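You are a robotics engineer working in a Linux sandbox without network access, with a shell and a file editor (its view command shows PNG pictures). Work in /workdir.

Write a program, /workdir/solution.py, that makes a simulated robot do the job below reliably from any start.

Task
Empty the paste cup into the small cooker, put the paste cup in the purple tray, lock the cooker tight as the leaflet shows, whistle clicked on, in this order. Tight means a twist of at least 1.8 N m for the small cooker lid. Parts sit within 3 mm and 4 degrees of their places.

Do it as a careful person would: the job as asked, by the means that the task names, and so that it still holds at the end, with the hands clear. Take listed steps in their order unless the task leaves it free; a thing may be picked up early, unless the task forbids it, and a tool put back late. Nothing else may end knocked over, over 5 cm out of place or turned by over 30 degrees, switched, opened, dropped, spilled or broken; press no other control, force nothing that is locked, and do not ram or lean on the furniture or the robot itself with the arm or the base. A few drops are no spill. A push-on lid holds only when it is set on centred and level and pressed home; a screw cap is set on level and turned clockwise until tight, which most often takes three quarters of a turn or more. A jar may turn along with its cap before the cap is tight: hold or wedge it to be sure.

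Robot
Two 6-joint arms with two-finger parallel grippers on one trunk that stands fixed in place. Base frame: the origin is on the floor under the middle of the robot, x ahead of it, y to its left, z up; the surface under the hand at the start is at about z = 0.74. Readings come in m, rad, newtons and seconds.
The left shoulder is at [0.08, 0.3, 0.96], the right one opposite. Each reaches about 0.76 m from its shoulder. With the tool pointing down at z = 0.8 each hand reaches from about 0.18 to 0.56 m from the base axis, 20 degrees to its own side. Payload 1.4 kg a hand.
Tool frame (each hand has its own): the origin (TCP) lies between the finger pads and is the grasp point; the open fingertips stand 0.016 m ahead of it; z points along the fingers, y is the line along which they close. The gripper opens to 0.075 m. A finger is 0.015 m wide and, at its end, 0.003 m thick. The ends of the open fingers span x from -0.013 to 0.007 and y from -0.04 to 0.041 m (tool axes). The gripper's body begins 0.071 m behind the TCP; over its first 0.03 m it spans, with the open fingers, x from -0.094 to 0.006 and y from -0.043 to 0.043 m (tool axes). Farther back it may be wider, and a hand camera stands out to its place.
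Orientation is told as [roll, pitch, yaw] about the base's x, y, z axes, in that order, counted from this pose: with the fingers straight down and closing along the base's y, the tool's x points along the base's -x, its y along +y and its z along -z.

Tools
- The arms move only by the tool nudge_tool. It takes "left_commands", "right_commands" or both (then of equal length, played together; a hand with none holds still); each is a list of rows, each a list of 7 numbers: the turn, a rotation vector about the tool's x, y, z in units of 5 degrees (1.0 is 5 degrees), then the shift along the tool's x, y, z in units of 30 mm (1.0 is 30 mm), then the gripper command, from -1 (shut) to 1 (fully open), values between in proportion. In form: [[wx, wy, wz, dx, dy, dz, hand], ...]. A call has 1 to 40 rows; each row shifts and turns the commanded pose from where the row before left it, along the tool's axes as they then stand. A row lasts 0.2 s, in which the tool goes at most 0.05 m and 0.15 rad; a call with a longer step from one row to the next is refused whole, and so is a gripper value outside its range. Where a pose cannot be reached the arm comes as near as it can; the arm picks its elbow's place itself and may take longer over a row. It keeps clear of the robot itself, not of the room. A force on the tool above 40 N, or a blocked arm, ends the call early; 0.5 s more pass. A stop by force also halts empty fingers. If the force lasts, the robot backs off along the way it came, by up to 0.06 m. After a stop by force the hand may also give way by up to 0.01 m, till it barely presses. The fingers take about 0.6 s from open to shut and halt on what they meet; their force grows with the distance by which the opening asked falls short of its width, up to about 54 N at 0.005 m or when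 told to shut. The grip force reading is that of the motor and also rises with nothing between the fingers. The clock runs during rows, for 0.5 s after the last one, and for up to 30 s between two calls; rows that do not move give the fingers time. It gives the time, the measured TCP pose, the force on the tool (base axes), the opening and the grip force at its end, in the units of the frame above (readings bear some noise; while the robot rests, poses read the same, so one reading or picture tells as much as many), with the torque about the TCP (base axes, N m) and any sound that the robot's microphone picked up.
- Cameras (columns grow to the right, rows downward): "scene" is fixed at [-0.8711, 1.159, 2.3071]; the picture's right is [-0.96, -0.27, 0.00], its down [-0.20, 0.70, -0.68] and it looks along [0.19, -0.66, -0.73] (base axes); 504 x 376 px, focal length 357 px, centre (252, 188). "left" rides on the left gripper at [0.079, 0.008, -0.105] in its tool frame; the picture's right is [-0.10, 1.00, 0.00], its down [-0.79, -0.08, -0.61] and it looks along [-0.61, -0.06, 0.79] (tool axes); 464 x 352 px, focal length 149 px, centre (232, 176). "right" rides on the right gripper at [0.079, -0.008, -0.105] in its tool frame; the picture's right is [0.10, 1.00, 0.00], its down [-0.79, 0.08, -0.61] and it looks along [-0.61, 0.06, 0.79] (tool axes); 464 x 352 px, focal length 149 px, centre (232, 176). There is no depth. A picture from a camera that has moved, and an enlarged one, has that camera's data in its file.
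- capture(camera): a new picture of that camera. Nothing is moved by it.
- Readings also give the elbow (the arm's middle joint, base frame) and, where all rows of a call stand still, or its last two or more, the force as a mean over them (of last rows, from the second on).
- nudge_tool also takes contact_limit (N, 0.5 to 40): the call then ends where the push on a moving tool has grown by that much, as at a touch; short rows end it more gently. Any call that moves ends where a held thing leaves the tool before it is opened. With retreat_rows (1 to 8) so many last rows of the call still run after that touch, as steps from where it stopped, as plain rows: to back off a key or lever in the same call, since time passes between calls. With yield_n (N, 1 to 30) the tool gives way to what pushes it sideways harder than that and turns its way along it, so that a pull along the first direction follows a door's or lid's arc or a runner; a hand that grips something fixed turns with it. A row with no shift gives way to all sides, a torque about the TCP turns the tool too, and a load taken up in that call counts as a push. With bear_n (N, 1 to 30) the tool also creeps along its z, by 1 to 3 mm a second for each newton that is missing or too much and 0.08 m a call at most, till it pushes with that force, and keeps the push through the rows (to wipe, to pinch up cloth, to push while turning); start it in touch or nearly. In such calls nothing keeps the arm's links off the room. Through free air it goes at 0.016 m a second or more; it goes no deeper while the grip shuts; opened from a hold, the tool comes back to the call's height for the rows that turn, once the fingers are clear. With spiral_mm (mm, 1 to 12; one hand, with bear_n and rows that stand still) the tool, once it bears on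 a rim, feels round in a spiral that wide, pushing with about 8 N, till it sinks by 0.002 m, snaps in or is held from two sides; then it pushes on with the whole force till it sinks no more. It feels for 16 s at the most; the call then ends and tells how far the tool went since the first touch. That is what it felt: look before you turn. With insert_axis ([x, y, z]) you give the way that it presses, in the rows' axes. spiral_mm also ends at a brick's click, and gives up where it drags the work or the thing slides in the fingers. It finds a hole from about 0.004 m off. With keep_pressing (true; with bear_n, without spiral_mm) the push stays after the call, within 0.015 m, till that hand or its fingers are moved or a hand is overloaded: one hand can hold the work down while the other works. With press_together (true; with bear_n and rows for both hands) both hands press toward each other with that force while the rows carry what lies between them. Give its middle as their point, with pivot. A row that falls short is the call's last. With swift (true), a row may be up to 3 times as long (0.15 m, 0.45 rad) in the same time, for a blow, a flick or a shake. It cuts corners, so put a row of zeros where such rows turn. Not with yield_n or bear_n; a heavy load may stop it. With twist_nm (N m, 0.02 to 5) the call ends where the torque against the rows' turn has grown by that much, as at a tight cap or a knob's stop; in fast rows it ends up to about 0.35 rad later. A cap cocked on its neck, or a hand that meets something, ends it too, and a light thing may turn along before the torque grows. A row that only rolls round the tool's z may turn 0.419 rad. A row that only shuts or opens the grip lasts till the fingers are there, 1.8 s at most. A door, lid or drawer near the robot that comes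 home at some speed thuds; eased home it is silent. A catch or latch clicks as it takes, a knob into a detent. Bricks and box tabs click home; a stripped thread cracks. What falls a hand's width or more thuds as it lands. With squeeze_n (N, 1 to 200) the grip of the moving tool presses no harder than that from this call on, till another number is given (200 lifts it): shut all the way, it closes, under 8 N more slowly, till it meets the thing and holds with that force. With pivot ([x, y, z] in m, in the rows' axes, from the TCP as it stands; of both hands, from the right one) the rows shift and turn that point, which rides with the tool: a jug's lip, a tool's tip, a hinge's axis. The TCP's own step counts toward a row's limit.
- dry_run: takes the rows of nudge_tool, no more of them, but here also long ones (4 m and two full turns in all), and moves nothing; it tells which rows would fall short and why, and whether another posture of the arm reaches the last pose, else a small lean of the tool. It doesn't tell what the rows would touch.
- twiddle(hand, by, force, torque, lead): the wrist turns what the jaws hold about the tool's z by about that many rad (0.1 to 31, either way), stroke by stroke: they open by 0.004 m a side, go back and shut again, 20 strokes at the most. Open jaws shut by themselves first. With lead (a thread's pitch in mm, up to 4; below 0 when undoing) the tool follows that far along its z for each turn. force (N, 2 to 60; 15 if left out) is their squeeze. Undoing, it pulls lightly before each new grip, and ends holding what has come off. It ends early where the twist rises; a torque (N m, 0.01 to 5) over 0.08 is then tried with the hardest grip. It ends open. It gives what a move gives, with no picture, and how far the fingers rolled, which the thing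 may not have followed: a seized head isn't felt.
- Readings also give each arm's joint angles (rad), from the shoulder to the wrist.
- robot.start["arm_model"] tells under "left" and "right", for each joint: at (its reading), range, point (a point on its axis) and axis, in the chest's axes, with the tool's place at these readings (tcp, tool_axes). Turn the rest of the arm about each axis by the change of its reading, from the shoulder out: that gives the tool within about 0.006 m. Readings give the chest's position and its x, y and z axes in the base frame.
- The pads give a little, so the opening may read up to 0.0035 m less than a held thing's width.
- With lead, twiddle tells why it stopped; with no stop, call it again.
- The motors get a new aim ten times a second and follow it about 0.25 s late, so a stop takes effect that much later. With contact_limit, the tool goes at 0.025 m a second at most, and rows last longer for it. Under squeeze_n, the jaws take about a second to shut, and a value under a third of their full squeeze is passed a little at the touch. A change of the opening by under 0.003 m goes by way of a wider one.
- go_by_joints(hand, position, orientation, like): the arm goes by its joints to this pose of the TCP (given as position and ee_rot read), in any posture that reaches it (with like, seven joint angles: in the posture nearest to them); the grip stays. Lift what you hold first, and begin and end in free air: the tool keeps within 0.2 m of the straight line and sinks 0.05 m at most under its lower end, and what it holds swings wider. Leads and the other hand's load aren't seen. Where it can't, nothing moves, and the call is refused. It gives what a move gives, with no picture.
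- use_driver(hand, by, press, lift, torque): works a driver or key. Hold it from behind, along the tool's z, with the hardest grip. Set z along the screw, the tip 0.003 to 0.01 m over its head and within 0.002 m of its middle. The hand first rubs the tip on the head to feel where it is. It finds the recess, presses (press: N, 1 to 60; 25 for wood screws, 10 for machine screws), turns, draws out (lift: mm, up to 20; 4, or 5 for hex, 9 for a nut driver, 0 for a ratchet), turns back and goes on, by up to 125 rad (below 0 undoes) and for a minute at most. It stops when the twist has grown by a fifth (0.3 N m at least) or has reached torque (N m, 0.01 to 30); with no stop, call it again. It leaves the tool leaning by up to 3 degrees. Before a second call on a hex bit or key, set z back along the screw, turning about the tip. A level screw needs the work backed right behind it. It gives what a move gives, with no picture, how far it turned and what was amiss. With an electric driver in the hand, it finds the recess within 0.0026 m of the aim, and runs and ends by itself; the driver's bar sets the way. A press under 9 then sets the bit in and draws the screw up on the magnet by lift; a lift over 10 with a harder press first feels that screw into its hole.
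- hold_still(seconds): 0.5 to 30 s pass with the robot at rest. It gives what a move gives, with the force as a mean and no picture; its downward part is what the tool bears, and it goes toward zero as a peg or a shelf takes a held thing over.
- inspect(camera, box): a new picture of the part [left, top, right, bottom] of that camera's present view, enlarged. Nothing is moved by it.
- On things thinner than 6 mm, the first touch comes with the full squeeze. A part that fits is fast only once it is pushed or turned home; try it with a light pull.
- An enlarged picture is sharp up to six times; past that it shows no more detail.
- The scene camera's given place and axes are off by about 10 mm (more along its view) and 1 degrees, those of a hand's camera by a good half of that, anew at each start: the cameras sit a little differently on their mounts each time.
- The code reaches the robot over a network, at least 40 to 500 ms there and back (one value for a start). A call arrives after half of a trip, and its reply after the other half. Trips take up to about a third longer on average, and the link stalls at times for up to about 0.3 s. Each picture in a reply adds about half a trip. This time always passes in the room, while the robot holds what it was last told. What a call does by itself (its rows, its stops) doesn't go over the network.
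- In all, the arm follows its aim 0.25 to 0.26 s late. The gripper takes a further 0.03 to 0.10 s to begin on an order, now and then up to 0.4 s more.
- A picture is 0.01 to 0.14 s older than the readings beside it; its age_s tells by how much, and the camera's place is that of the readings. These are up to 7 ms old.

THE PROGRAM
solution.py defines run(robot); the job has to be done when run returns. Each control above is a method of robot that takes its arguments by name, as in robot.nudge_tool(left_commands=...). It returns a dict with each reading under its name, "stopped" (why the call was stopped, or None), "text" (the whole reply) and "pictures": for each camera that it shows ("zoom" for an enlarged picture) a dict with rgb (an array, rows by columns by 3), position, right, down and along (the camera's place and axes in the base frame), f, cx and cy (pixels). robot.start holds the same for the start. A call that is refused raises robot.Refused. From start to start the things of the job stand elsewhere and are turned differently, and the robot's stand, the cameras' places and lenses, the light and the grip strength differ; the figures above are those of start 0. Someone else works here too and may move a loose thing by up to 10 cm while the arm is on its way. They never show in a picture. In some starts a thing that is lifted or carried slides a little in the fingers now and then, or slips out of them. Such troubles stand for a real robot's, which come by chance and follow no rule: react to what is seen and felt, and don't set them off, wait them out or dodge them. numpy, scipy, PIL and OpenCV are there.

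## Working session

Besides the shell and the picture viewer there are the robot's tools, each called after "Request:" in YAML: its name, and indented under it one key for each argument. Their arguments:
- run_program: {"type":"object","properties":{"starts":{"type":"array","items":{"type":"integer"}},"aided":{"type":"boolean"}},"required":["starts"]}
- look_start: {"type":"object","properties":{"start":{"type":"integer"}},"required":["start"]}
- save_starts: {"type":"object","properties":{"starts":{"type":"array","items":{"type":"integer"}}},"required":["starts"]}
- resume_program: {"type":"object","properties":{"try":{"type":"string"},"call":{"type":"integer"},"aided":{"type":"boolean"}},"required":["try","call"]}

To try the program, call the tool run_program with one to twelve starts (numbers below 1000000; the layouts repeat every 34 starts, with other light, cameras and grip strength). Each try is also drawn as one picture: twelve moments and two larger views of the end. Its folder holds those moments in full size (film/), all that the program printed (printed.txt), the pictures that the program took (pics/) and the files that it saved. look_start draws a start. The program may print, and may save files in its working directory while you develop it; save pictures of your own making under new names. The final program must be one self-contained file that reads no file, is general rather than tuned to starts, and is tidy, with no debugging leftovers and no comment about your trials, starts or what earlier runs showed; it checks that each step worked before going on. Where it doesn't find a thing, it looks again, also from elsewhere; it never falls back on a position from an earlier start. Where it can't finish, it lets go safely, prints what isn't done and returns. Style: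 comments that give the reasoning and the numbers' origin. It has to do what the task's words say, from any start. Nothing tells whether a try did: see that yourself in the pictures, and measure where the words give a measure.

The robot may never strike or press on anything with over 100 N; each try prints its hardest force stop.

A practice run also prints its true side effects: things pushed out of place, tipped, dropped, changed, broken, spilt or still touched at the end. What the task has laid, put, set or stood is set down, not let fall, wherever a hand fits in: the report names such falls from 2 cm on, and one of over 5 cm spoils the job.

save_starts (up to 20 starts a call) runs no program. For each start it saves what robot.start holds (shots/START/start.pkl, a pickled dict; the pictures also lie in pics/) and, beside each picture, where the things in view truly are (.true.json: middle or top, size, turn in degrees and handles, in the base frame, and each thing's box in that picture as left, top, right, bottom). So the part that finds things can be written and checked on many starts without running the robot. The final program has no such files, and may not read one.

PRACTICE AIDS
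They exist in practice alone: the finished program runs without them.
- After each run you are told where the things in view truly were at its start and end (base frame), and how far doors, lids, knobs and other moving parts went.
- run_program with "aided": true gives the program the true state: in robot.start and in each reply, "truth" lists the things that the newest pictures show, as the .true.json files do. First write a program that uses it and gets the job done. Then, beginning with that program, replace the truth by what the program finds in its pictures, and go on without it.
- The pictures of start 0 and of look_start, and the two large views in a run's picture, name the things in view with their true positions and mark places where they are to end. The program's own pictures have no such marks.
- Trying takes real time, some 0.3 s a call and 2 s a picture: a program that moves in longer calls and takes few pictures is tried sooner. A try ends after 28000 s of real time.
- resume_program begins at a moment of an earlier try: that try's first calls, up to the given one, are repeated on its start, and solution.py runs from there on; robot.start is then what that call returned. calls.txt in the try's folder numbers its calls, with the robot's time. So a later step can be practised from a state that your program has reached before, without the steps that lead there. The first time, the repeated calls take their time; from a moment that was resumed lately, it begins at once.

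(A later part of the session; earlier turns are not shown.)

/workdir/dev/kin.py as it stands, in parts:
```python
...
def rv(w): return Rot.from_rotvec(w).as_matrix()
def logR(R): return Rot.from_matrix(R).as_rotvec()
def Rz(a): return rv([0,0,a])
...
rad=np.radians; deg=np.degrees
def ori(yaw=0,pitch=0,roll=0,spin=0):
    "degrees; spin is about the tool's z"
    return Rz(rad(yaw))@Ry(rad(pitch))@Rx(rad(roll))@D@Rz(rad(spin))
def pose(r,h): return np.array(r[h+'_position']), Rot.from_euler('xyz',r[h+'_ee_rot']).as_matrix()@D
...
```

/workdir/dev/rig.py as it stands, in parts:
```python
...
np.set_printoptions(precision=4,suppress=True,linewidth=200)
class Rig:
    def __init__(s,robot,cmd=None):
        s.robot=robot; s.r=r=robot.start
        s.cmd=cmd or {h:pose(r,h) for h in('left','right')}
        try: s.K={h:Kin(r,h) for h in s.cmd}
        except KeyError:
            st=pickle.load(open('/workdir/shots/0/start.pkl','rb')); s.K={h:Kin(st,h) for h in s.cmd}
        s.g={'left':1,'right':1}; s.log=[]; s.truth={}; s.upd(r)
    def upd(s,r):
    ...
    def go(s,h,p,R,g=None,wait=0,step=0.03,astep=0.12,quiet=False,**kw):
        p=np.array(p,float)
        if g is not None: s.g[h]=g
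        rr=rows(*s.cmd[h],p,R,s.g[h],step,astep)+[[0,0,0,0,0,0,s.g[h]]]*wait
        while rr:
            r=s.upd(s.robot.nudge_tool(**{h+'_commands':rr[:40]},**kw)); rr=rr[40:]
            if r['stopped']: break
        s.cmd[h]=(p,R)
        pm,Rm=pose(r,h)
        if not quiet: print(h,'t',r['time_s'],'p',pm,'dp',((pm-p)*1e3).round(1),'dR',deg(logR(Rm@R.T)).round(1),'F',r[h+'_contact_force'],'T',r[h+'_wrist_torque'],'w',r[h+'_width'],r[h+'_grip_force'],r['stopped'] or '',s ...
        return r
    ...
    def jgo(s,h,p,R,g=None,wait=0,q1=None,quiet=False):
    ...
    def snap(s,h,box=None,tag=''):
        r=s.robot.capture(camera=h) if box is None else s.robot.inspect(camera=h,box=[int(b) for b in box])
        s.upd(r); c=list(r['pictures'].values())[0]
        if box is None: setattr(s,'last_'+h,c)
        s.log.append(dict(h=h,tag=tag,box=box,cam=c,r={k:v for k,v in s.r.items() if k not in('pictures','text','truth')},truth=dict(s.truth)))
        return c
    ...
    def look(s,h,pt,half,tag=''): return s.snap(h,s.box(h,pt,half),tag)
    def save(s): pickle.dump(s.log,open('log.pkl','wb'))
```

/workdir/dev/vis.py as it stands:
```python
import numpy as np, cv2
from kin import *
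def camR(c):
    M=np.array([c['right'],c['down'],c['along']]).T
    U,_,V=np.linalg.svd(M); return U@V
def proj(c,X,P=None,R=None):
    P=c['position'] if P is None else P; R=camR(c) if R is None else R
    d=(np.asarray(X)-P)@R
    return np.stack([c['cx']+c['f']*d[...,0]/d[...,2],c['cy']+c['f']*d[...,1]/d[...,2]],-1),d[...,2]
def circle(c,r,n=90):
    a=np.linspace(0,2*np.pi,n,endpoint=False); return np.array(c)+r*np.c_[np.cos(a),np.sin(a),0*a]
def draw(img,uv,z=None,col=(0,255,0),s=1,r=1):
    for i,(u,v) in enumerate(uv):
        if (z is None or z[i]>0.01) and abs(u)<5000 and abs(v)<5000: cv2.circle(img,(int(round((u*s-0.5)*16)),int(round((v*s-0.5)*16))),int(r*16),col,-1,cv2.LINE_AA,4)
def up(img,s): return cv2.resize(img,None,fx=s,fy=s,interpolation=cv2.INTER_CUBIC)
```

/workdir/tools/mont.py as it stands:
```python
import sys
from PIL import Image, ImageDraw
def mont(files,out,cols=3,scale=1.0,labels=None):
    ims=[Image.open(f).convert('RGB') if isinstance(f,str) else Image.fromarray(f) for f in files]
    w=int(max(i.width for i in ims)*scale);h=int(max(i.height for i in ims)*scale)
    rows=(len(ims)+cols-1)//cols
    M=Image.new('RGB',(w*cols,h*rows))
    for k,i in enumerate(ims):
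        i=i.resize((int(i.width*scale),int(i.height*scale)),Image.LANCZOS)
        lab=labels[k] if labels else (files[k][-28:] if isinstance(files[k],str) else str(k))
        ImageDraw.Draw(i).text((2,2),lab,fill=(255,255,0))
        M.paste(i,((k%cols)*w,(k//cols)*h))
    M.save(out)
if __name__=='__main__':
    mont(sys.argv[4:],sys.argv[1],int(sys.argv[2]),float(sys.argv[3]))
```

View /workdir/tmp/m.png

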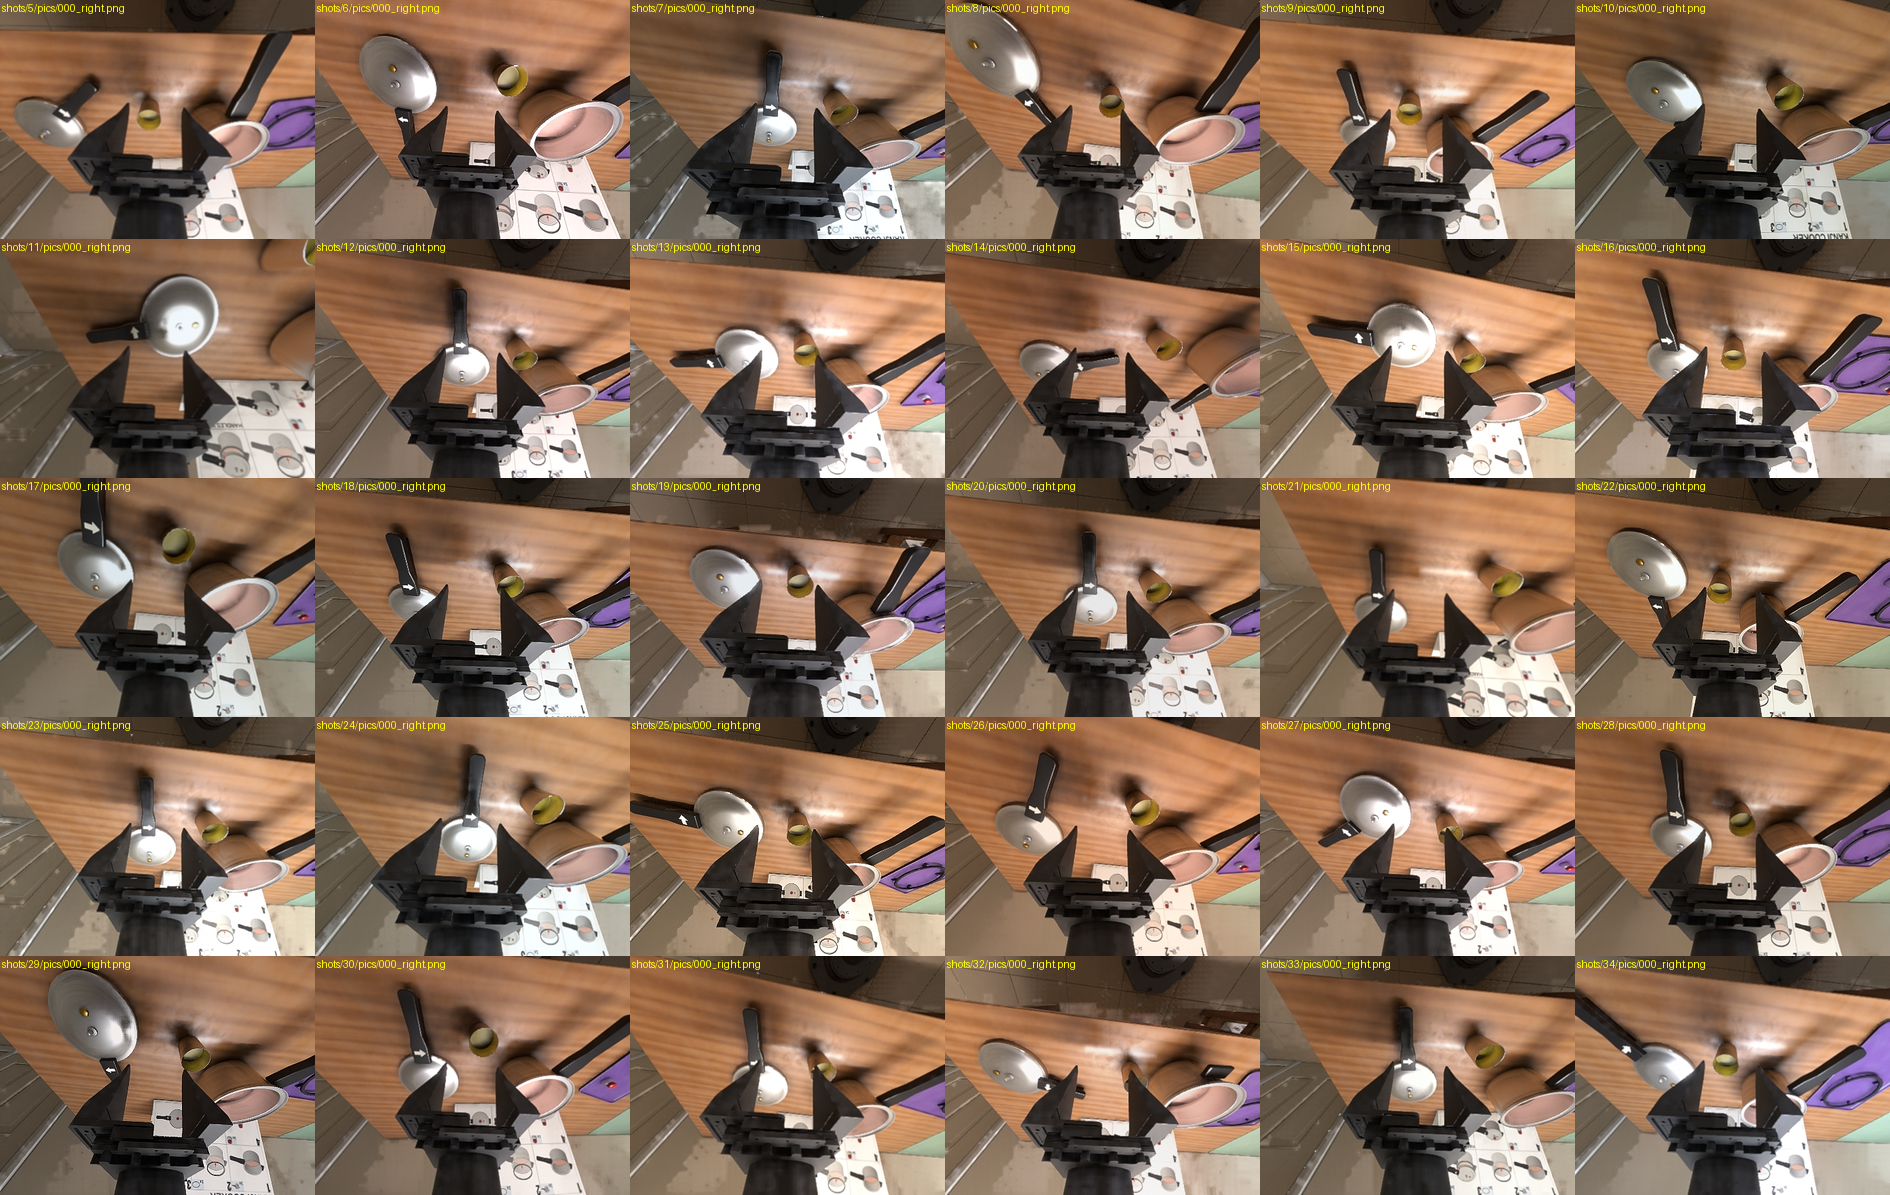

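View /workdir/tmp/m2.png

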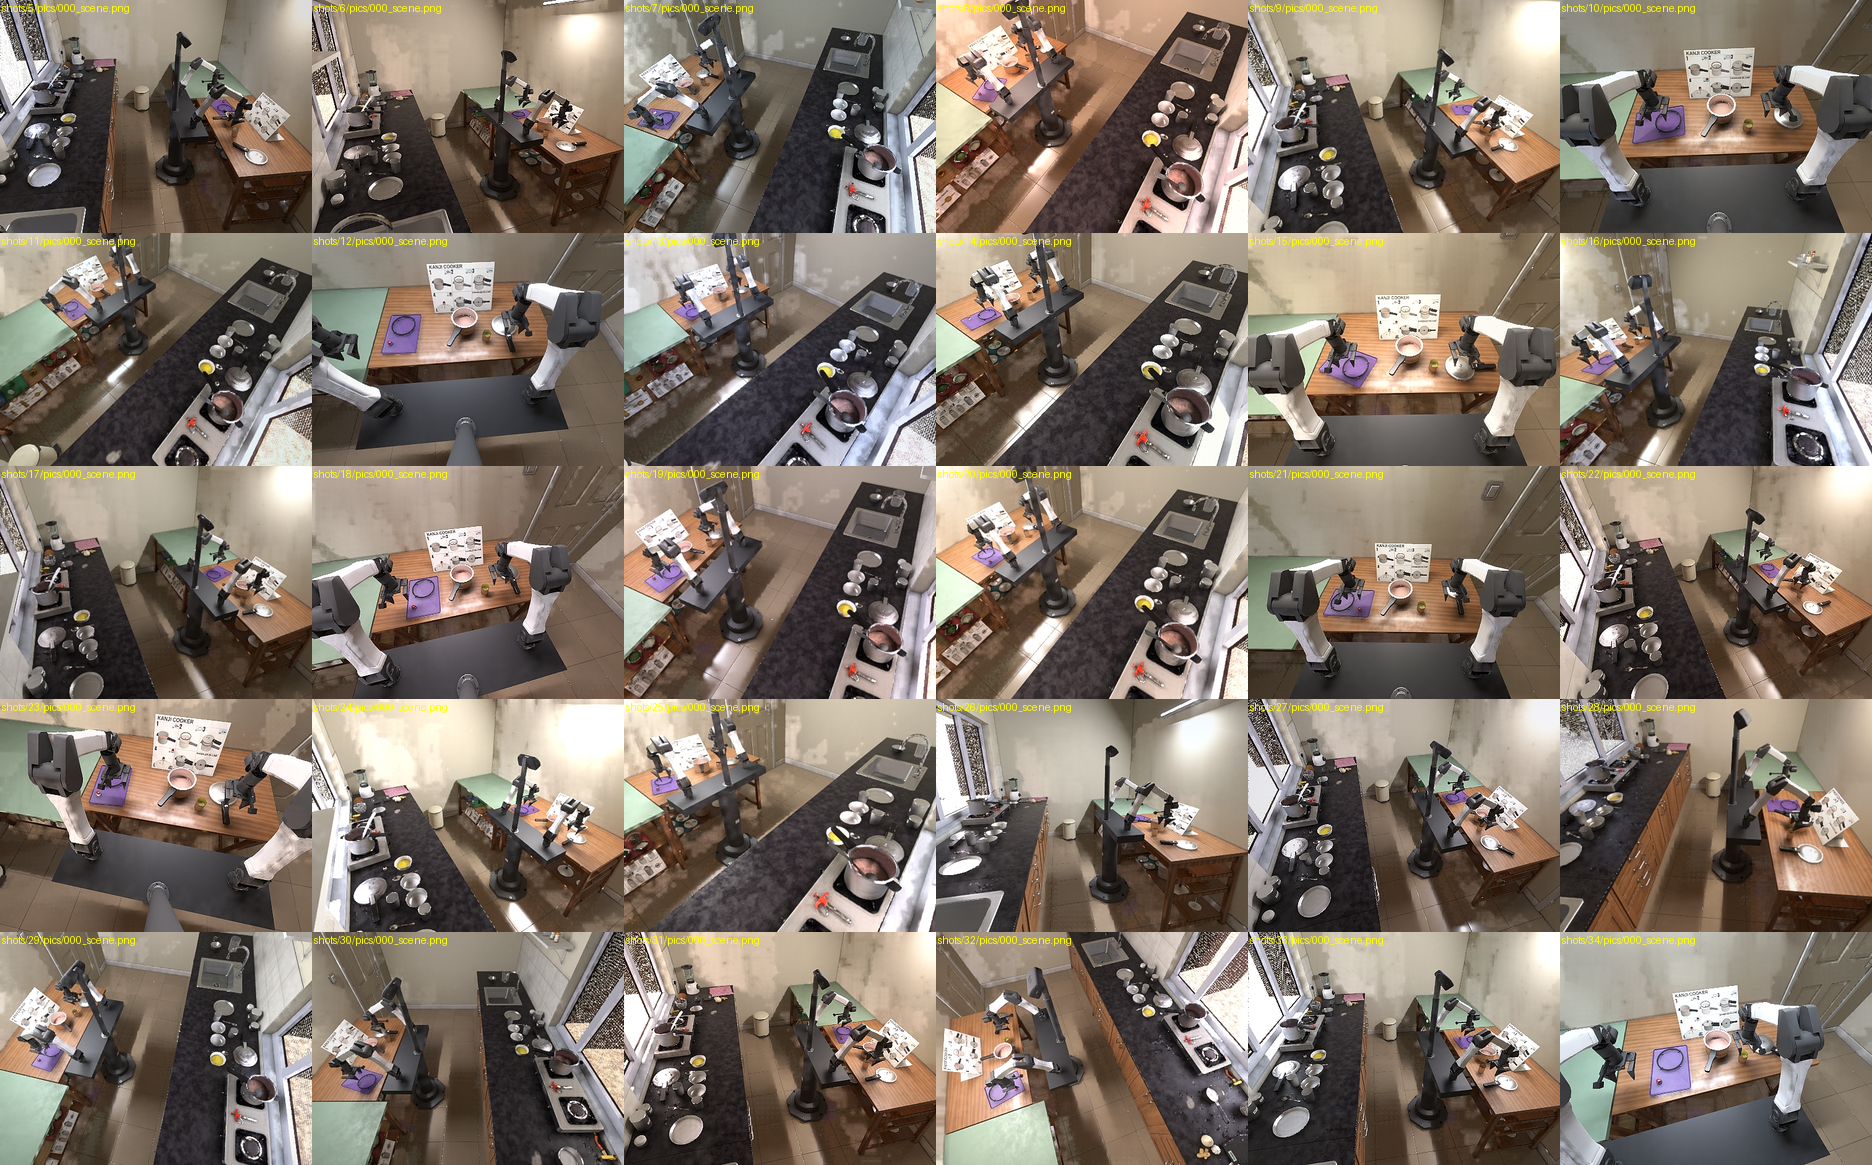

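```bash
cd /workdir; cat > dev/ba.py <<'E'
"dev only: true camera poses from the known things"
from vis import *
def sample(img,uv):
    m=(uv-0.5).astype(np.float32)
    return cv2.remap(img,m[...,0],m[...,1],cv2.INTER_LINEAR,borderMode=cv2.BORDER_REPLICATE)
def wall(c,r,zlo,zhi,P,outer,n=120):
    a=np.linspace(0,2*np.pi,n,endpoint=False); N=np.c_[np.cos(a),np.sin(a),0*a]; T=np.c_[-np.sin(a),np.cos(a),0*a]
    X=np.array([c[0],c[1],0])+r*N; face=(((P-X)*N).sum(1)>0)==outer
    X[:,2]=np.where(face,zlo,zhi); return X,T
def rect(c,yaw,a,b,z,n=40,cut=0.02):
    X=[];T=[]
    for k in range(4):
        l,d=(a,b) if k%2==0 else (b,a); t=np.linspace(-l+cut,l-cut,n); Q=Rz(yaw+k*np.pi/2)
        X.append(np.c_[t,-d+0*t,0*t]@Q.T+[c[0],c[1],z]); T.append(np.tile(Q[:,0],(n,1)))
    return np.vstack(X),np.vstack(T)
M=dict(po=0.0605,lo=0.0625,pr=0.0845,pi=0.0725,pz=0.845,lr=0.088,lz=0.756,gi=0.0725,go=0.0805,cr=0.028,ta=0.11,tb=0.155,tz=0.754)
def ctr(T,n,off): o=T[n];a=rad(o['yaw']);return np.array([o['centre'][0]-off*np.cos(a),o['centre'][1]-off*np.sin(a),0])
def curves(T,P,M=M):
    out={}
    g=ctr(T,'gasket',0);out['go']=wall(g,M['go'],.754,.76,P,True);out['gi']=wall(g,M['gi'],.754,.76,P,False)
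    p=ctr(T,'small cooker',M['po']);out['pr']=wall(p,M['pr'],.848,.848,P,True);out['pi']=wall(p,M['pi'],M['pz'],M['pz'],P,False)
    out['lr']=wall(ctr(T,'small cooker lid',M['lo']),M['lr'],M['lz'],M['lz'],P,True)
    out['cr']=wall(ctr(T,'paste cup',0),M['cr'],.812,.812,P,True,50)
    t=T['purple tray'];X,Tn=rect(t['centre'],rad(t['yaw']),M['ta'],M['tb'],M['tz']); N=np.cross(Tn,[0,0,1]); far=((P-X)*N).sum(1)<0.2*(P-X)[:,2]
    X[~far,2]=10; out['tr']=X,Tn
    return out
def grip_mask(c):
    "True where the gripper is not (full pictures)"
    m=np.ones(c['rgb'].shape[:2],np.uint8)
    cv2.fillPoly(m,[np.array([[172,150],[200,150],[215,235],[255,235],[258,145],[290,145],[400,250],[400,352],[60,352],[60,250]])],0)
    return m
def measure(c,img,mask,X,T,P,R,L):
    uv,z=proj(c,X,P,R); t=proj(c,X+1e-3*T,P,R)[0]-uv; t/=np.linalg.norm(t,axis=1)[:,None]+1e-12; n=np.c_[t[:,1],-t[:,0]]
    H,W=img.shape[:2]; ok=(z>0.02)&(uv[:,0]>3)&(uv[:,0]<W-3)&(uv[:,1]>3)&(uv[:,1]<H-3)&(X[:,2]<5)
    uv=np.where(ok[:,None],uv,0); ok&=sample(mask,uv[None])[0]>0
    s=np.arange(-L-1,L+1.01,0.5); pr=sample(img,uv[:,None]+s[None,:,None]*n[:,None])
    g=np.linalg.norm(pr[:,2:]-pr[:,:-2],axis=2); s=s[1:-1]
    k=np.argmax(g[:,1:-1]*np.exp(-0.5*(s[1:-1]/L)**2),1)+1; i=np.arange(len(k)); a,b,d=g[i,k-1],g[i,k],g[i,k+1]
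    ok&=(b>=a)&(b>=d)&(b>0.035); off=s[k]+0.25*(a-d)/np.minimum(a-2*b+d,-1e-9)
    return uv+off[:,None]*n,n,ok
def fit_cam(c,T,mask=None,start=None):
    img=cv2.GaussianBlur(np.sqrt(c['rgb'].astype(np.float32)/255),(0,0),0.7); mask=grip_mask(c) if mask is None else mask
    P,R=start or (c['position'].copy(),camR(c))
    C=curves(T,P); X=np.vstack([v[0] for v in C.values()]);Tn=np.vstack([v[1] for v in C.values()])
    if start is None:
        b=cv2.GaussianBlur(img,(0,0),1.0); gx=cv2.Sobel(b,-1,1,0);gy=cv2.Sobel(b,-1,0,1); H,W=mask.shape
        J=np.dstack([(gx*gx).sum(2),(gx*gy).sum(2),(gy*gy).sum(2)]);J/=(J[...,0]+J[...,2]+0.05)[...,None]; J=cv2.GaussianBlur(J*mask[...,None],(0,0),1.5)
        from scipy.optimize import minimize
        uv,z=proj(c,X,P,R); t=proj(c,X+1e-3*Tn,P,R)[0]-uv; t/=np.linalg.norm(t,axis=1)[:,None]; k=(z>0.03)&(X[:,2]<5)&(abs(uv[:,0]-W/2)<W/2)&(abs(uv[:,1]-H/2)<H/2)
        w=np.c_[t[:,1]**2-t[:,0]**2,-4*t[:,0]*t[:,1],t[:,0]**2-t[:,1]**2][k]; tcp=P+R@[0,0,0.13]
        if k.sum()<50: return None
        def st(x): Q=rv(rad(x[:3])); return tcp+Q@(P-tcp)+x[3:]*0.004,Q@R
        def sc(x): return -(sample(J,proj(c,X[k],*st(x))[0][None])[0]*w).sum()
        rng=np.random.default_rng(0); xs=rng.normal(size=(2500,6))*[2.2,2.2,2.2,1.6,1.6,1.6]; v=[sc(x) for x in xs]
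        res=[minimize(sc,xs[i],method='Powell',options=dict(xtol=0.05,ftol=1e-3)) for i in np.argsort(v)[:5]]
        P,R=st(min(res,key=lambda r:r.fun).x)
    for L in (3,3,2,2,1.5,1.5):
        m,n,ok=measure(c,img,mask,X,Tn,P,R,L)
        def res(x): return ((proj(c,X[ok],P+x[3:],rv(x[:3])@R)[0]-m[ok])*n[ok]).sum(1)
        r=res(np.zeros(6)); Jx=np.array([(res(e*1e-5)-r)/1e-5 for e in np.eye(6)]).T; w=1/(1+(r/(0.35*L))**2)
        Hh=Jx.T@(Jx*w[:,None])+np.diag([100]*3+[1e3]*3); x=-np.linalg.solve(Hh,Jx.T@(w*r)); P=P+x[3:];R=rv(x[:3])@R
    return dict(P=P,R=R,H=Hh,m=m,n=n,ok=ok,X=X,rms=np.median(abs(r)),cnt=ok.sum())
E
cat > tmp/ba1.py <<'E'
import sys,pickle; sys.path[:0]=['dev','tools']
from ba import *; from mont import mont
np.set_printoptions(precision=1,suppress=True,linewidth=200)
out={}
for s in (0,2,4):
    L=[e for e in pickle.load(open(f'runs/007_start{s}/log.pkl','rb')) if e['tag']=='cal']; ims=[]
    for e in L:
        c=e['cam'];f=fit_cam(c,e['truth']); e['fit']=f
        if f is None: continue
        im=c['rgb'].copy(); draw(im,proj(c,f['X'][f['ok']],f['P'],f['R'])[0],r=0.5); ims.append(im)
        Rt=pose(e['r'],e['h'])[1]; sd=np.sqrt(np.diag(np.linalg.inv(f['H'])))
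        if s==0: print(e['h'],f['cnt'],'%.2f'%f['rms'],'dP',(f['P']-c['position'])*1e3,'dR',deg(logR(f['R']@camR(c).T)),'tool',Rt.T@deg(logR(f['R']@camR(c).T)),'sd %.2f %.2f'%(deg(sd[:3]).max(),sd[3:].max()*1e3))
    out[s]=L
    if s==0: mont(ims[::4],'tmp/m.png',4,1)
pickle.dump(out,open('tmp/ba1.pkl','wb'))
E
time python3 tmp/ba1.py
```

```text
left 453 0.32 dP [-0.4 -2.6  3.7] dR [ 1.8  1.2 -1.9] tool [1.6 1.5 1.9] sd 0.24 1.33
left 265 0.24 dP [-0.7 -2.8 -1.9] dR [ 2.8  1.5 -2.6] tool [-2.2 -1.6  3. ] sd 0.46 2.94
left 297 0.37 dP [ 8.3 -2.7  1.8] dR [ 3.6  2.5 -2.6] tool [ 4.  -1.5  2.8] sd 0.19 1.15
left 341 0.36 dP [ 2.2 -5.4  7.1] dR [ 2.5  1.6 -2.1] tool [1.2 2.3 2.5] sd 0.30 2.12
left 280 0.23 dP [3.1 7.3 2.4] dR [ 1.1  1.9 -2.5] tool [-1.4  1.6  2.6] sd 0.43 2.46
left 382 0.33 dP [13.2  8.   3.3] dR [ 3.8  1.7 -2.3] tool [-3.5  0.4  3.2] sd 0.20 1.41
left 326 0.36 dP [12.9 -4.1  5.4] dR [ 4.   2.4 -2.5] tool [4.2 0.1 3.2] sd 0.22 1.42
left 233 0.36 dP [11.8 -2.9 24.6] dR [ 3.7  3.3 -2.2] tool [1.7 5.  1.2] sd 0.32 1.87
left 394 0.20 dP [ 6.3 -4.3 -2.2] dR [ 1.8  3.2 -2.5] tool [ 3.6 -1.3  2.1] sd 0.31 2.23
left 296 0.41 dP [ 3.2 -5.6  2. ] dR [ 3.1  1.8 -1.7] tool [3.5 0.9 1.5] sd 0.29 1.73
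left 407 0.37 dP [10.9  2.8 11.2] dR [ 2.1  2.1 -2.8] tool [-1.1  2.9  2.6] sd 0.24 1.38
left 221 0.25 dP [ 2.4 -6.1  6.2] dR [ 1.9  1.8 -1.5] tool [2.3 1.4 1.3] sd 0.29 1.83
left 279 0.32 dP [ 0.5  6.  -2.9] dR [ 1.   1.6 -1.9] tool [-2.1 -0.4  1.6] sd 0.51 3.42
left 398 0.37 dP [-3.5 -4.3  5.6] dR [ 1.7  1.  -1.2] tool [1.5 1.4 1. ] sd 0.20 1.25
left 415 0.16 dP [12.3 -4.1  7.7] dR [ 2.6  2.9 -2.6] tool [2.6 2.2 3.1] sd 0.31 2.19
left 352 0.37 dP [ 8.2 -0.5  7.8] dR [ 1.6  2.2 -2.4] tool [0.9 2.8 2.1] sd 0.28 1.84
left 444 0.31 dP [9.8 5.4 7.6] dR [ 2.6  2.5 -1.8] tool [-2.8  2.   2. ] sd 0.19 1.17
left 404 0.35 dP [11.3  4.5  5.9] dR [ 4.2  2.6 -2. ] tool [-3.5  0.8  3.9] sd 0.21 1.31
left 351 0.41 dP [4.5 6.3 5. ] dR [ 3.1  2.5 -2.6] tool [-2.7  0.2  3.9] sd 0.27 1.92
left 421 0.47 dP [ 7.1 -0.2 11.9] dR [ 2.6  2.8 -2. ] tool [-1.6  3.   2.7] sd 0.21 1.24
left 250 0.24 dP [ 5.2  4.6 -1.8] dR [ 3.4  1.4 -1.5] tool [-2.9 -1.1  2.5] sd 0.34 1.68
left 385 0.43 dP [ 5.8 -3.8  1. ] dR [ 1.9  2.7 -2.6] tool [ 3.6 -1.6  1.3] sd 0.23 1.31
left 335 0.18 dP [ 5.7  6.9 -0.9] dR [ 2.   1.6 -1.8] tool [-2.4 -1.3  1.6] sd 0.31 2.14
left 447 0.33 dP [7.5 3.  7.2] dR [ 3.2  2.4 -1.7] tool [-3.1  0.9  2.9] sd 0.21 1.31
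right 438 0.39 dP [-6.4 -5.   2.6] dR [ 0.3 -0.1  0.1] tool [-0.3 -0.2  0. ] sd 0.18 0.91
right 391 0.29 dP [-7.5 -5.3  5.3] dR [-0.1  0.2  0.3] tool [-0.2  0.1 -0.3] sd 0.22 1.42
right 302 0.47 dP [ 3.8  3.4 11.8] dR [-0.3  1.2 -0.7] tool [1.  0.3 1. ] sd 0.19 0.81
right 200 0.16 dP [ -7.1 -20.3   2.9] dR [ 3.  -0.1 -1.1] tool [ 0.8 -2.6  1.6] sd 0.32 1.96
right 399 0.34 dP [ -8.  -11.   -2.8] dR [ 0.1 -1.   0.7] tool [ 0.4 -0.9 -0.7] sd 0.28 1.80
right 358 0.31 dP [-8.3 -8.1 -1.9] dR [ 0.6 -1.3  0.9] tool [ 1.  -1.3 -0.6] sd 0.28 1.19
right 322 0.23 dP [-6.8 -7.5  0.6] dR [ 0.8 -0.6  0.5] tool [ 0.4 -1.  -0.3] sd 0.43 1.56
right 345 0.31 dP [ 0.5  0.4 10.3] dR [-0.4  0.2  0.5] tool [ 0.4 -0.  -0.5] sd 0.31 2.13
right 372 0.41 dP [-3.4  6.9  9.3] dR [ 0.2  0.9 -0.8] tool [0.  0.8 0.9] sd 0.16 0.85
right 447 0.36 dP [-5.2 -8.8  6.7] dR [-0.  -0.1  0.3] tool [-0.  -0.  -0.3] sd 0.25 1.44
right 384 0.25 dP [ 1.5 -1.1 15. ] dR [ 0.   0.8 -0. ] tool [0.7 0.4 0.2] sd 0.29 2.10
right 278 0.22 dP [-4.  -4.5  7.5] dR [ 0.2  1.1 -0.6] tool [-0.7  0.4  1. ] sd 0.23 1.14
right 230 0.34 dP [-0.3 10.4  7.4] dR [ 0.1  0.4 -1.3] tool [ 0.5 -0.   1.2] sd 0.35 1.92
right 341 0.24 dP [ 1.8 -0.2 13.6] dR [-0.2  1.3 -0.4] tool [0.1 1.1 0.7] sd 0.18 1.05
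right 314 0.36 dP [ 0.4 -6.8  9.6] dR [-0.9  0.6 -0. ] tool [-1.1  0.1 -0.1] sd 0.60 4.24
right 360 0.35 dP [0.2 9.2 9.2] dR [ 0.3  0.8 -1. ] tool [0.6 0.5 1. ] sd 0.17 1.13
right 464 0.23 dP [-4.6 -9.5 11.5] dR [ 0.1  1.  -1. ] tool [-0.6  0.2  1.3] sd 0.29 1.62
right 408 0.24 dP [ 4.9  5.4 15.3] dR [-1.   0.8 -0.5] tool [ 1.1 -0.5  0.6] sd 0.35 2.48
right 433 0.34 dP [ 5.6 -1.4 17. ] dR [-0.4  1.1  0.3] tool [1.2 0.2 0.2] sd 0.26 2.26
right 389 0.42 dP [-1.5  3.6  4.5] dR [ 0.5  0.7 -0.1] tool [-0.6  0.6  0.2] sd 0.16 0.84
right 300 0.24 dP [ 5.8 -3.   9.7] dR [0.3 0.7 0.4] tool [0.5 0.7 0. ] sd 0.38 1.91
right 379 0.40 dP [-0.7  5.7  7.2] dR [ 0.1  0.8 -0.9] tool [0.6 0.7 0.9] sd 0.13 0.63
right 380 0.47 dP [-1.4  1.4  7. ] dR [ 0.3  1.1 -0.7] tool [-0.1  0.8  1.1] sd 0.14 0.59
right 429 0.39 dP [-7.9  3.8  4.8] dR [-0.3  0.4  0.1] tool [ 0.2  0.4 -0.3] sd 0.14 0.69
real	2m38.750s
user	2m36.292s
sys	0m0.966s
```

View /workdir/tmp/m.png

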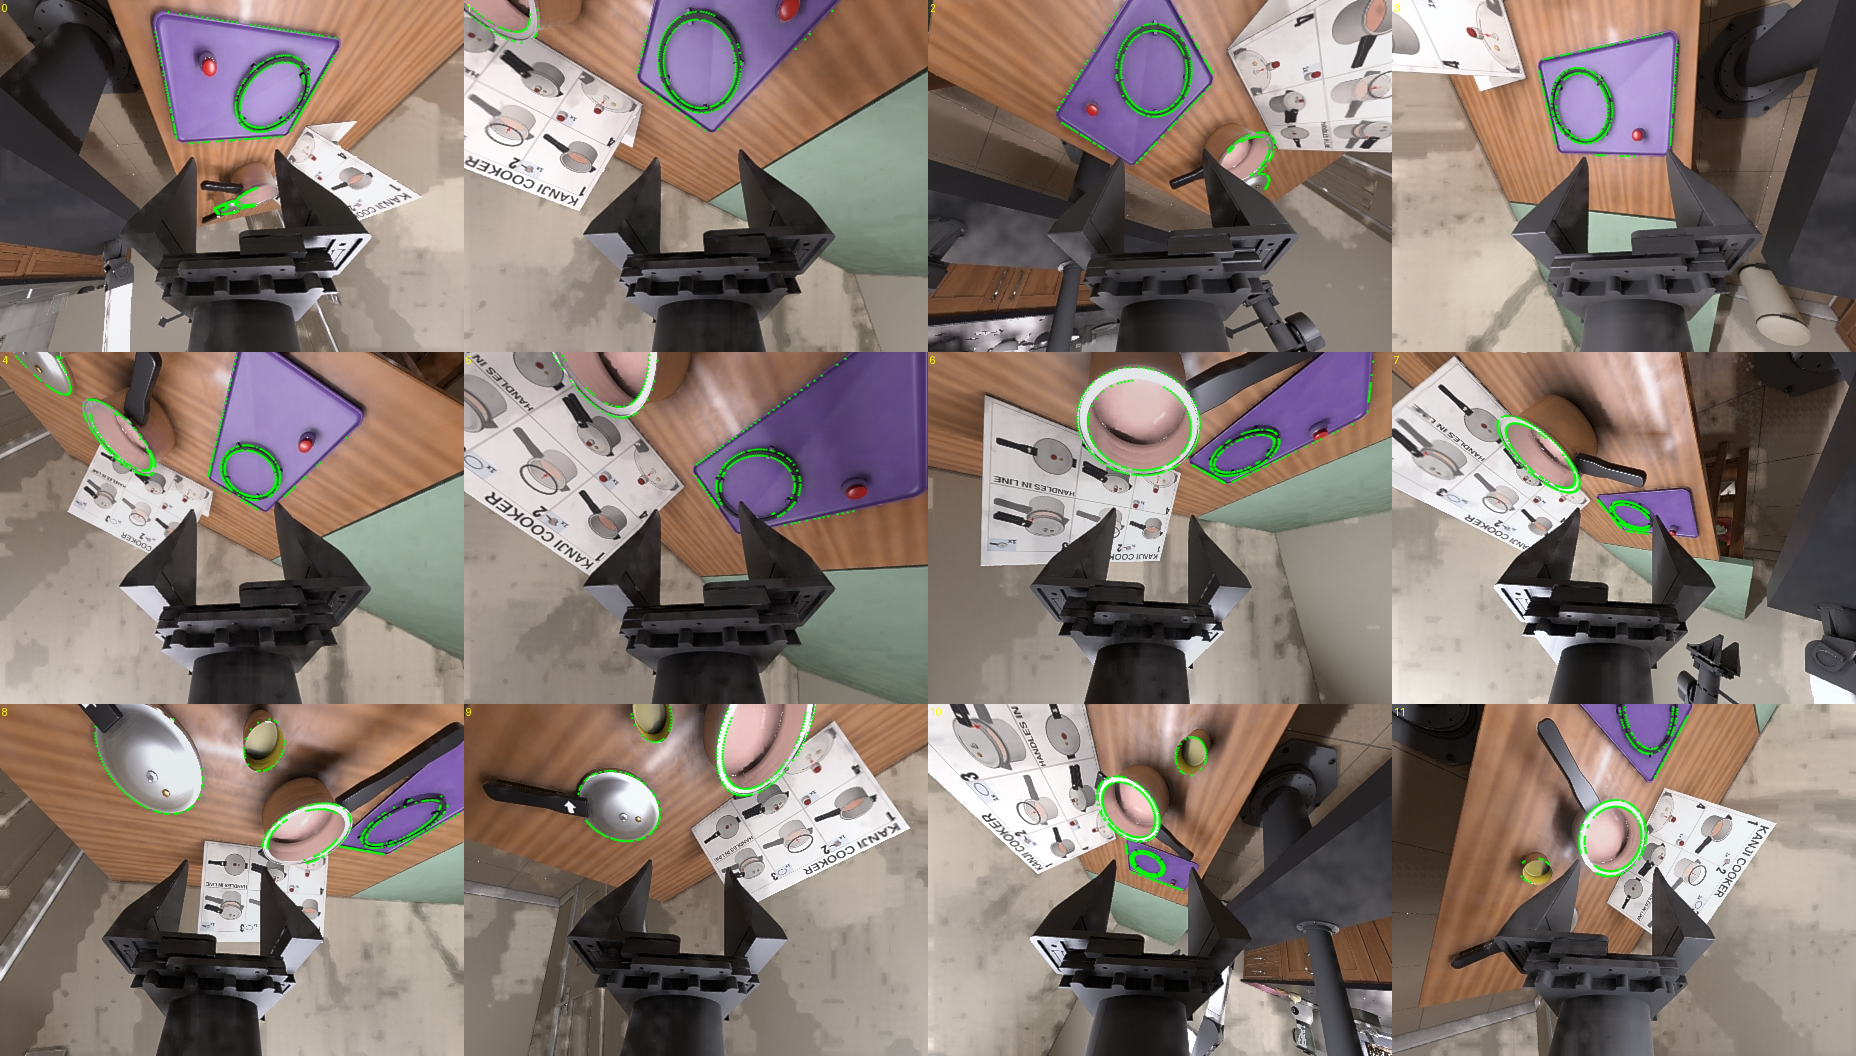

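```bash
cd /workdir; cat > tmp/ba2.py <<'E'
import sys,pickle,copy; sys.path[:0]=['dev','tools']
from ba import *
import ba
np.set_printoptions(precision=2,suppress=True,linewidth=200)
Dt=pickle.load(open('tmp/ba1.pkl','rb'))
MK=['po','lo','pr','pi','pz','lr','lz','gi','go','cr','ta','tb']
OB=['gasket','small cooker','small cooker lid','paste cup','purple tray']
pics=[];arms=[]
for si,(s,L) in enumerate(Dt.items()):
    st=pickle.load(open(f'shots/{s}/start.pkl','rb'))
    for h in('left','right'):
        K=Kin(st,h); arms.append((s,h,K))
        for e in L:
            if e['h']!=h or e['fit'] is None: continue
            c=e['cam'];q=np.array(e['r'][h+'_joint angles'])[IDX]; p,R,J,Pj=K.fk(q,True)
            # gravity torque of a rough mass model
            mass=[(1.5,(Pj[1]+Pj[2])/2,2),(1.0,(Pj[2]+Pj[3])/2,3),(0.45,Pj[4],4),(0.4,Pj[5],5),(0.7,p+R@[-0.035,0,-0.09],6)]
            tau=np.array([sum(J[3:,j]@np.cross(x-Pj[j],[0,0,-9.81*m]) for m,x,n in mass if j<n) for j in range(6)])
            pics.append(dict(a=len(arms)-1,si=si,c=c,T=e['truth'],J=J,p=pose(e['r'],h)[0],Rt=pose(e['r'],h)[1],tau=tau,fit=e['fit'],q=q,
              img=cv2.GaussianBlur(np.sqrt(c['rgb'].astype(np.float32)/255),(0,0),0.7),mask=grip_mask(c)))
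NA=6+6+1+6+6
def cam(pc,a):
    dq=rad(a[:6]+a[13:19]*pc['tau']+a[19:25]*np.tanh(pc['tau']/0.05)); d=pc['J']@dq; Q=rv(d[3:]); c=pc['c']; R=camR(c)
    P=pc['p']+d[:3]+Q@(c['position']-pc['p']+R@a[9:12]*1e-3); return P,Q@R@rv(rad(a[6:9])),1+a[12]*0.01
sigA=np.r_[[3]*6,[1]*3,[15]*3,2,[.01,.2,.2,.5,.5,.5],[.01,.01,.01,.3,.3,.3]]
# stage 1: against the single-picture poses
from scipy.optimize import least_squares
A=[]
for ai in range(6):
    ps=[p for p in pics if p['a']==ai]
    def res(a):
        o=[]
        for pc in ps:
            P,R,_=cam(pc,a); f=pc['fit']; o.append(np.r_[deg(logR(R@f['R'].T))/0.4,(P-f['P'])/0.002])
        return np.r_[np.concatenate(o),a/sigA]
    A.append(least_squares(res,np.zeros(NA),loss='cauchy').x)
A=np.array(A); m=np.zeros(len(MK)); O=np.zeros((3,5,3))
def model(pc,m,o,P):
    M=dict(ba.M); T={}
    for k,v in zip(MK,m): M[k]+=v*1e-3
    for n,d in zip(OB,o): T[n]=dict(centre=np.array(pc['T'][n]['centre'])+np.r_[d[:2],0]*1e-3,yaw=pc['T'][n]['yaw']+d[2])
    C=curves(T,P,M); return np.vstack([v[0] for v in C.values()]),np.vstack([v[1] for v in C.values()])
N=6*NA+len(MK)+45
sig=np.r_[np.tile(sigA,6),[3]*len(MK),[0.3]*45]
for it,L in enumerate((3,3,2,2,1.5,1.5,1.5)):
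    x=np.r_[A.ravel(),m,O.ravel()]; H=np.diag(1/sig**2); b=x/sig**2; tot=[]
    for pc in pics:
        a=A[pc['a']];o=O[pc['si']]; P0,R,fs=cam(pc,a); c=dict(pc['c']); f0=c['f']; c['f']=f0*fs
        X,T=model(pc,m,o,P0); mm,n,ok=measure(c,pc['img'],pc['mask'],X,T,P0,R,L)
        def res(a,X):
            P,R,fs=cam(pc,a); c['f']=f0*fs; return ((proj(c,X[ok],P,R)[0]-mm[ok])*n[ok]).sum(1)
        r=res(a,X); J=[res(a+e*0.01,X) for e in np.eye(NA)]+[res(a,model(pc,m+e*0.01,o,P0)[0]) for e in np.eye(len(MK))]+[res(a,model(pc,m,o+e.reshape(5,3)*0.01,P0)[0]) for e in np.eye(15)]
        J=np.clip((np.array(J)-r).T/0.01,-100,100); w=0.3/(1+(r/(0.3*L))**2)
        ix=np.r_[pc['a']*NA+np.arange(NA),6*NA+np.arange(len(MK)),6*NA+len(MK)+pc['si']*15+np.arange(15)]
        H[np.ix_(ix,ix)]+=J.T@(J*w[:,None]); b[ix]+=J.T@(w*r); tot.append(np.median(abs(r)))
    x=x-np.linalg.solve(H,b); A=x[:6*NA].reshape(6,NA); m=x[6*NA:6*NA+len(MK)]; O=x[-45:].reshape(3,5,3)
    print(it,np.median(tot),np.max(tot))
sd=np.sqrt(np.diag(np.linalg.inv(H)))
print({k:round(ba.M[k]+v*1e-3,4) for k,v in zip(MK,m)})
for (s,h,_),a in list(zip(arms,A))+[(('sd','',0),sd[:NA])]: print(s,h,'dq',a[:6],'camrot',a[6:9],'campos',a[9:12],'f',a[12].round(2),'\n     flex',a[13:19],'play',a[19:])
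print('tau',np.mean([p['tau'] for p in pics],0),np.std([p['tau'] for p in pics],0))
pickle.dump((A,m,O),open('tmp/ba2.pkl','wb'))
E
time python3 tmp/ba2.py
```

```text
0 0.9093302972563733 1.5508807375981162
1 0.6836572140424358 1.6327993646194585
2 0.49869699527485045 1.0536439232500217
3 0.48505244613227017 1.0289481729233882
4 0.43736485671045944 0.702453613278979
5 0.4278140310184023 0.7185038924191349
6 0.4226599354279531 0.7412605881662054
{'po': np.float64(0.0575), 'lo': np.float64(0.0599), 'pr': np.float64(0.0846), 'pi': np.float64(0.0736), 'pz': np.float64(0.8454), 'lr': np.float64(0.0878), 'lz': np.float64(0.757), 'gi': np.float64(0.0733), 'go': np.float64(0.0805), 'cr': np.float64(0.0271), 'ta': np.float64(0.1083), 'tb': np.float64(0.1536)}
0 left dq [-0.48  3.26 -3.87  3.19  0.06 -2.8 ] camrot [-0.31 -0.59  0.09] campos [-1.17  8.47 -0.1 ] f 0.21 
     flex [ 0.   -0.11  0.23 -0.07  0.29  0.01] play [ 0.    0.   -0.    0.03 -0.16  0.03]
0 right dq [-0.32  0.62 -1.56  0.57 -0.25  0.27] camrot [-0.13 -0.43 -0.15] campos [ 7.41  3.29 -8.02] f -0.78 
     flex [ 0.   -0.01  0.17 -0.05  0.76  0.01] play [ 0.    0.   -0.    0.01 -0.07  0.02]
2 left dq [ 0.55  2.39 -2.    1.47  3.01  0.01] camrot [ 0.27  0.23 -0.04] campos [ 2.47  8.23 -0.75] f 0.89 
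     flex [ 0.   -0.1   0.05  0.2   0.06  0.06] play [ 0.    0.   -0.    0.01 -0.14  0.42]
2 right dq [-0.13  1.77  0.18  0.57  0.67 -0.72] camrot [-0.13  0.07  0.05] campos [ 1.49 -3.72  9.3 ] f -0.05 
     flex [ 0.   -0.03 -0.24  0.31 -0.09 -0.07] play [ 0.    0.    0.    0.01 -0.2  -0.47]
4 left dq [ 0.65  1.71 -1.38  0.23  1.08 -2.6 ] camrot [ 0.09 -0.16  0.19] campos [ -6.03   0.5  -16.09] f 0.87 
     flex [ 0.   -0.05  0.01  0.04 -0.84  0.03] play [ 0.    0.   -0.    0.    0.03  0.18]
4 right dq [-0.16  0.71 -2.02  0.98  0.9   3.23] camrot [-0.19  0.1   0.49] campos [-2.34  0.94  0.8 ] f 0.18 
     flex [ 0.   -0.    0.15 -0.01  0.22 -0.01] play [ 0.    0.   -0.    0.01  0.11 -0.08]
sd  dq [0.04 0.22 0.57 0.35 0.05 0.93] camrot [0.06 0.56 0.73] campos [1.87 0.7  0.77] f 0.23 
     flex [0.01 0.01 0.08 0.12 0.27 0.5 ] play [0.01 0.01 0.01 0.3  0.04 0.08]
tau [ 0.    8.04  5.79  0.81  0.05 -0.  ] [0.   2.03 0.21 0.18 0.15 0.02]
real	2m50.926s
user	3m22.316s
sys	0m1.843s
```

```bash
cd /workdir; python3 - <<'E'
s=open('dev/rig.py').read()
s=s.replace("if not quiet: print(h,","if not quiet: say(h,").replace("class Rig:","def say(*a):\n    with open('say.txt','a') as f: print(*a,file=f)\nclass Rig:")
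open('dev/rig.py','w').write(s)
E
cat > solution.py <<'E'
import sys; sys.path.insert(0,'/workdir/dev')
from rig import *
def run(robot):
    G=Rig(robot)
    G.go('left',[0.40,0.3,1.0],ori()); G.go('right',[0.40,-0.3,1.0],ori())
    G.jgo('right',[0.42,-0.10,0.98],ori(),g=-1,wait=4)
    G.jgo('left',[0.43,0.06,1.0],ori(-80,-55),wait=5)
    G.snap('left'); p=pose(G.r,'right')[0]
    G.look('left',p+[0.01,0,0.08],0.13); G.look('left',p+[0,0,0.0],0.03)
    G.go('right',*G.cmd['right'],g=1,wait=4); G.look('left',p+[0.01,0,0.08],0.13); G.look('left',p+[0,0,0.0],0.03)
    G.jgo('right',[0.42,-0.10,0.98],ori(-80),g=1,wait=4);G.look('left',p+[0.01,0,0.08],0.13)
    G.go('right',*G.cmd['right'],g=-0.8,wait=4); G.look('left',p+[0,0,0.0],0.03)
    G.look('scene',p+[0,0,0.08],0.16)
    G.jgo('right',[0.42,-0.10,0.98],ori(90),g=1,wait=4);G.look('left',p+[0.01,0,0.08],0.13)
    G.save()
E
```

```text
(no output)
```

Request:
run_program:
  starts: [10]
  aided: true

```text
start 10: the program ran to its end; ended at 26 s after 17 calls; force stops 0; side effects: none; picture: runs/008_start10/film.png
truly, at the start (base frame, m): paste cup middle [0.395, -0.183, 0.776], turned -85.0 degrees; small cooker middle [0.459, -0.007, 0.794], turned 150.0 degrees; kanji tray top [0.452, 0.349, 0.744], turned -171.0 degrees; gasket middle [0.461, 0.295, 0.757], turned -171.0 degrees; small cooker lid middle [0.527, -0.431, 0.765], turned 18.0 degrees; red-topped whistle middle [0.498, 0.442, 0.759], turned 9.0 degrees; purple tray middle [0.452, 0.349, 0.747], turned -171.0 degrees; leaflet middle [0.737, -0.035, 0.873], turned -90.0 degrees
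truly, at the end (base frame, m): paste cup middle [0.395, -0.183, 0.776], turned -85.0 degrees; small cooker middle [0.459, -0.007, 0.794], turned 150.0 degrees; kanji tray top [0.452, 0.349, 0.744], turned -171.0 degrees; gasket middle [0.461, 0.295, 0.757], turned -171.0 degrees; small cooker lid middle [0.527, -0.431, 0.765], turned 18.0 degrees; red-topped whistle middle [0.498, 0.442, 0.759], turned 9.0 degrees; leaflet middle [0.737, -0.035, 0.873], turned -90.0 degrees; purple tray middle [0.452, 0.349, 0.747], turned -171.0 degrees
UNREACHABLE [0.42, -0.1, 0.98] 0.04892582600703007
UNREACHABLE [0.42, -0.1, 0.98] 0.01794732155895037
```

```bash
cd /workdir; d=$(ls -d runs/* | tail -1); cat $d/say.txt; python3 tools/mont.py tmp/m.png 3 1.25 $(ls $d/pics/*.png | grep -v 000_)
```

```text
left t 1.4 p [0.4073 0.2982 0.9896] dp [  7.3  -1.8 -10.4] dR [-0.6 -1.2 -0.6] F [-0.6, -0.1, 0.9] T [-0.03, -0.02, -0.02] w 0.075 0.1  ['head pan, tilt: [-0.038, 1.026]']
right t 2.8 p [ 0.4104 -0.2977  0.9955] dp [10.4  2.3 -4.5] dR [ 0.5 -1.7  0.7] F [-0.6, 0.1, -0.3] T [0.0, -0.08, 0.04] w 0.075 0.0  ['head pan, tilt: [-0.038, 1.026]']
right t 5.9 p [ 0.449  -0.0858  0.9849] dp [-4.7 -2.5  5.3] dR [0.4 0.5 0.6] F [-3.2, -2.3, -2.0] T [0.0, 0.04, 0.06] w 0.0 42.0  ['head pan, tilt: [-0.038, 1.026]']
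left t 10.2 p [0.4333 0.0643 0.992 ] dp [ 3.4  4.3 -8. ] dR [1.1 1.2 0.9] F [2.0, -0.5, 1.1] T [0.0, 0.05, 0.02] w 0.075 0.2  ['head pan, tilt: [-0.038, 1.026]']
right t 12.5 p [ 0.4497 -0.0854  0.9855] dp [-4.  -2.1  5.9] dR [0.3 0.3 0.6] F [-3.3, -1.0, -0.6] T [0.0, 0.05, 0.0] w 0.0748 0.1  ['head pan, tilt: [-0.038, 1.026]']
right t 16.3 p [ 0.4187 -0.0959  0.9735] dp [-1.3  4.1 -6.5] dR [-0.   1.3  0.9] F [1.6, 1.3, 0.3] T [0.01, 0.04, 0.04] w 0.0748 0.0  ['head pan, tilt: [-0.038, 1.026]']
right t 18.8 p [ 0.4188 -0.096   0.9735] dp [-1.2  4.  -6.5] dR [-0.   1.3  0.6] F [2.4, 0.8, 0.5] T [0.04, 0.01, -0.05] w 0.0078 0.1  ['head pan, tilt: [-0.038, 1.026]']
right t 25.4 p [ 0.4307 -0.0929  0.9826] dp [-0.7 -0.6  3.2] dR [ 0.8 -0.4 -0.7] F [-2.5, -1.7, -1.5] T [0.05, 0.02, -0.01] w 0.0748 0.0  ['head pan, tilt: [-0.038, 1.026]']
```

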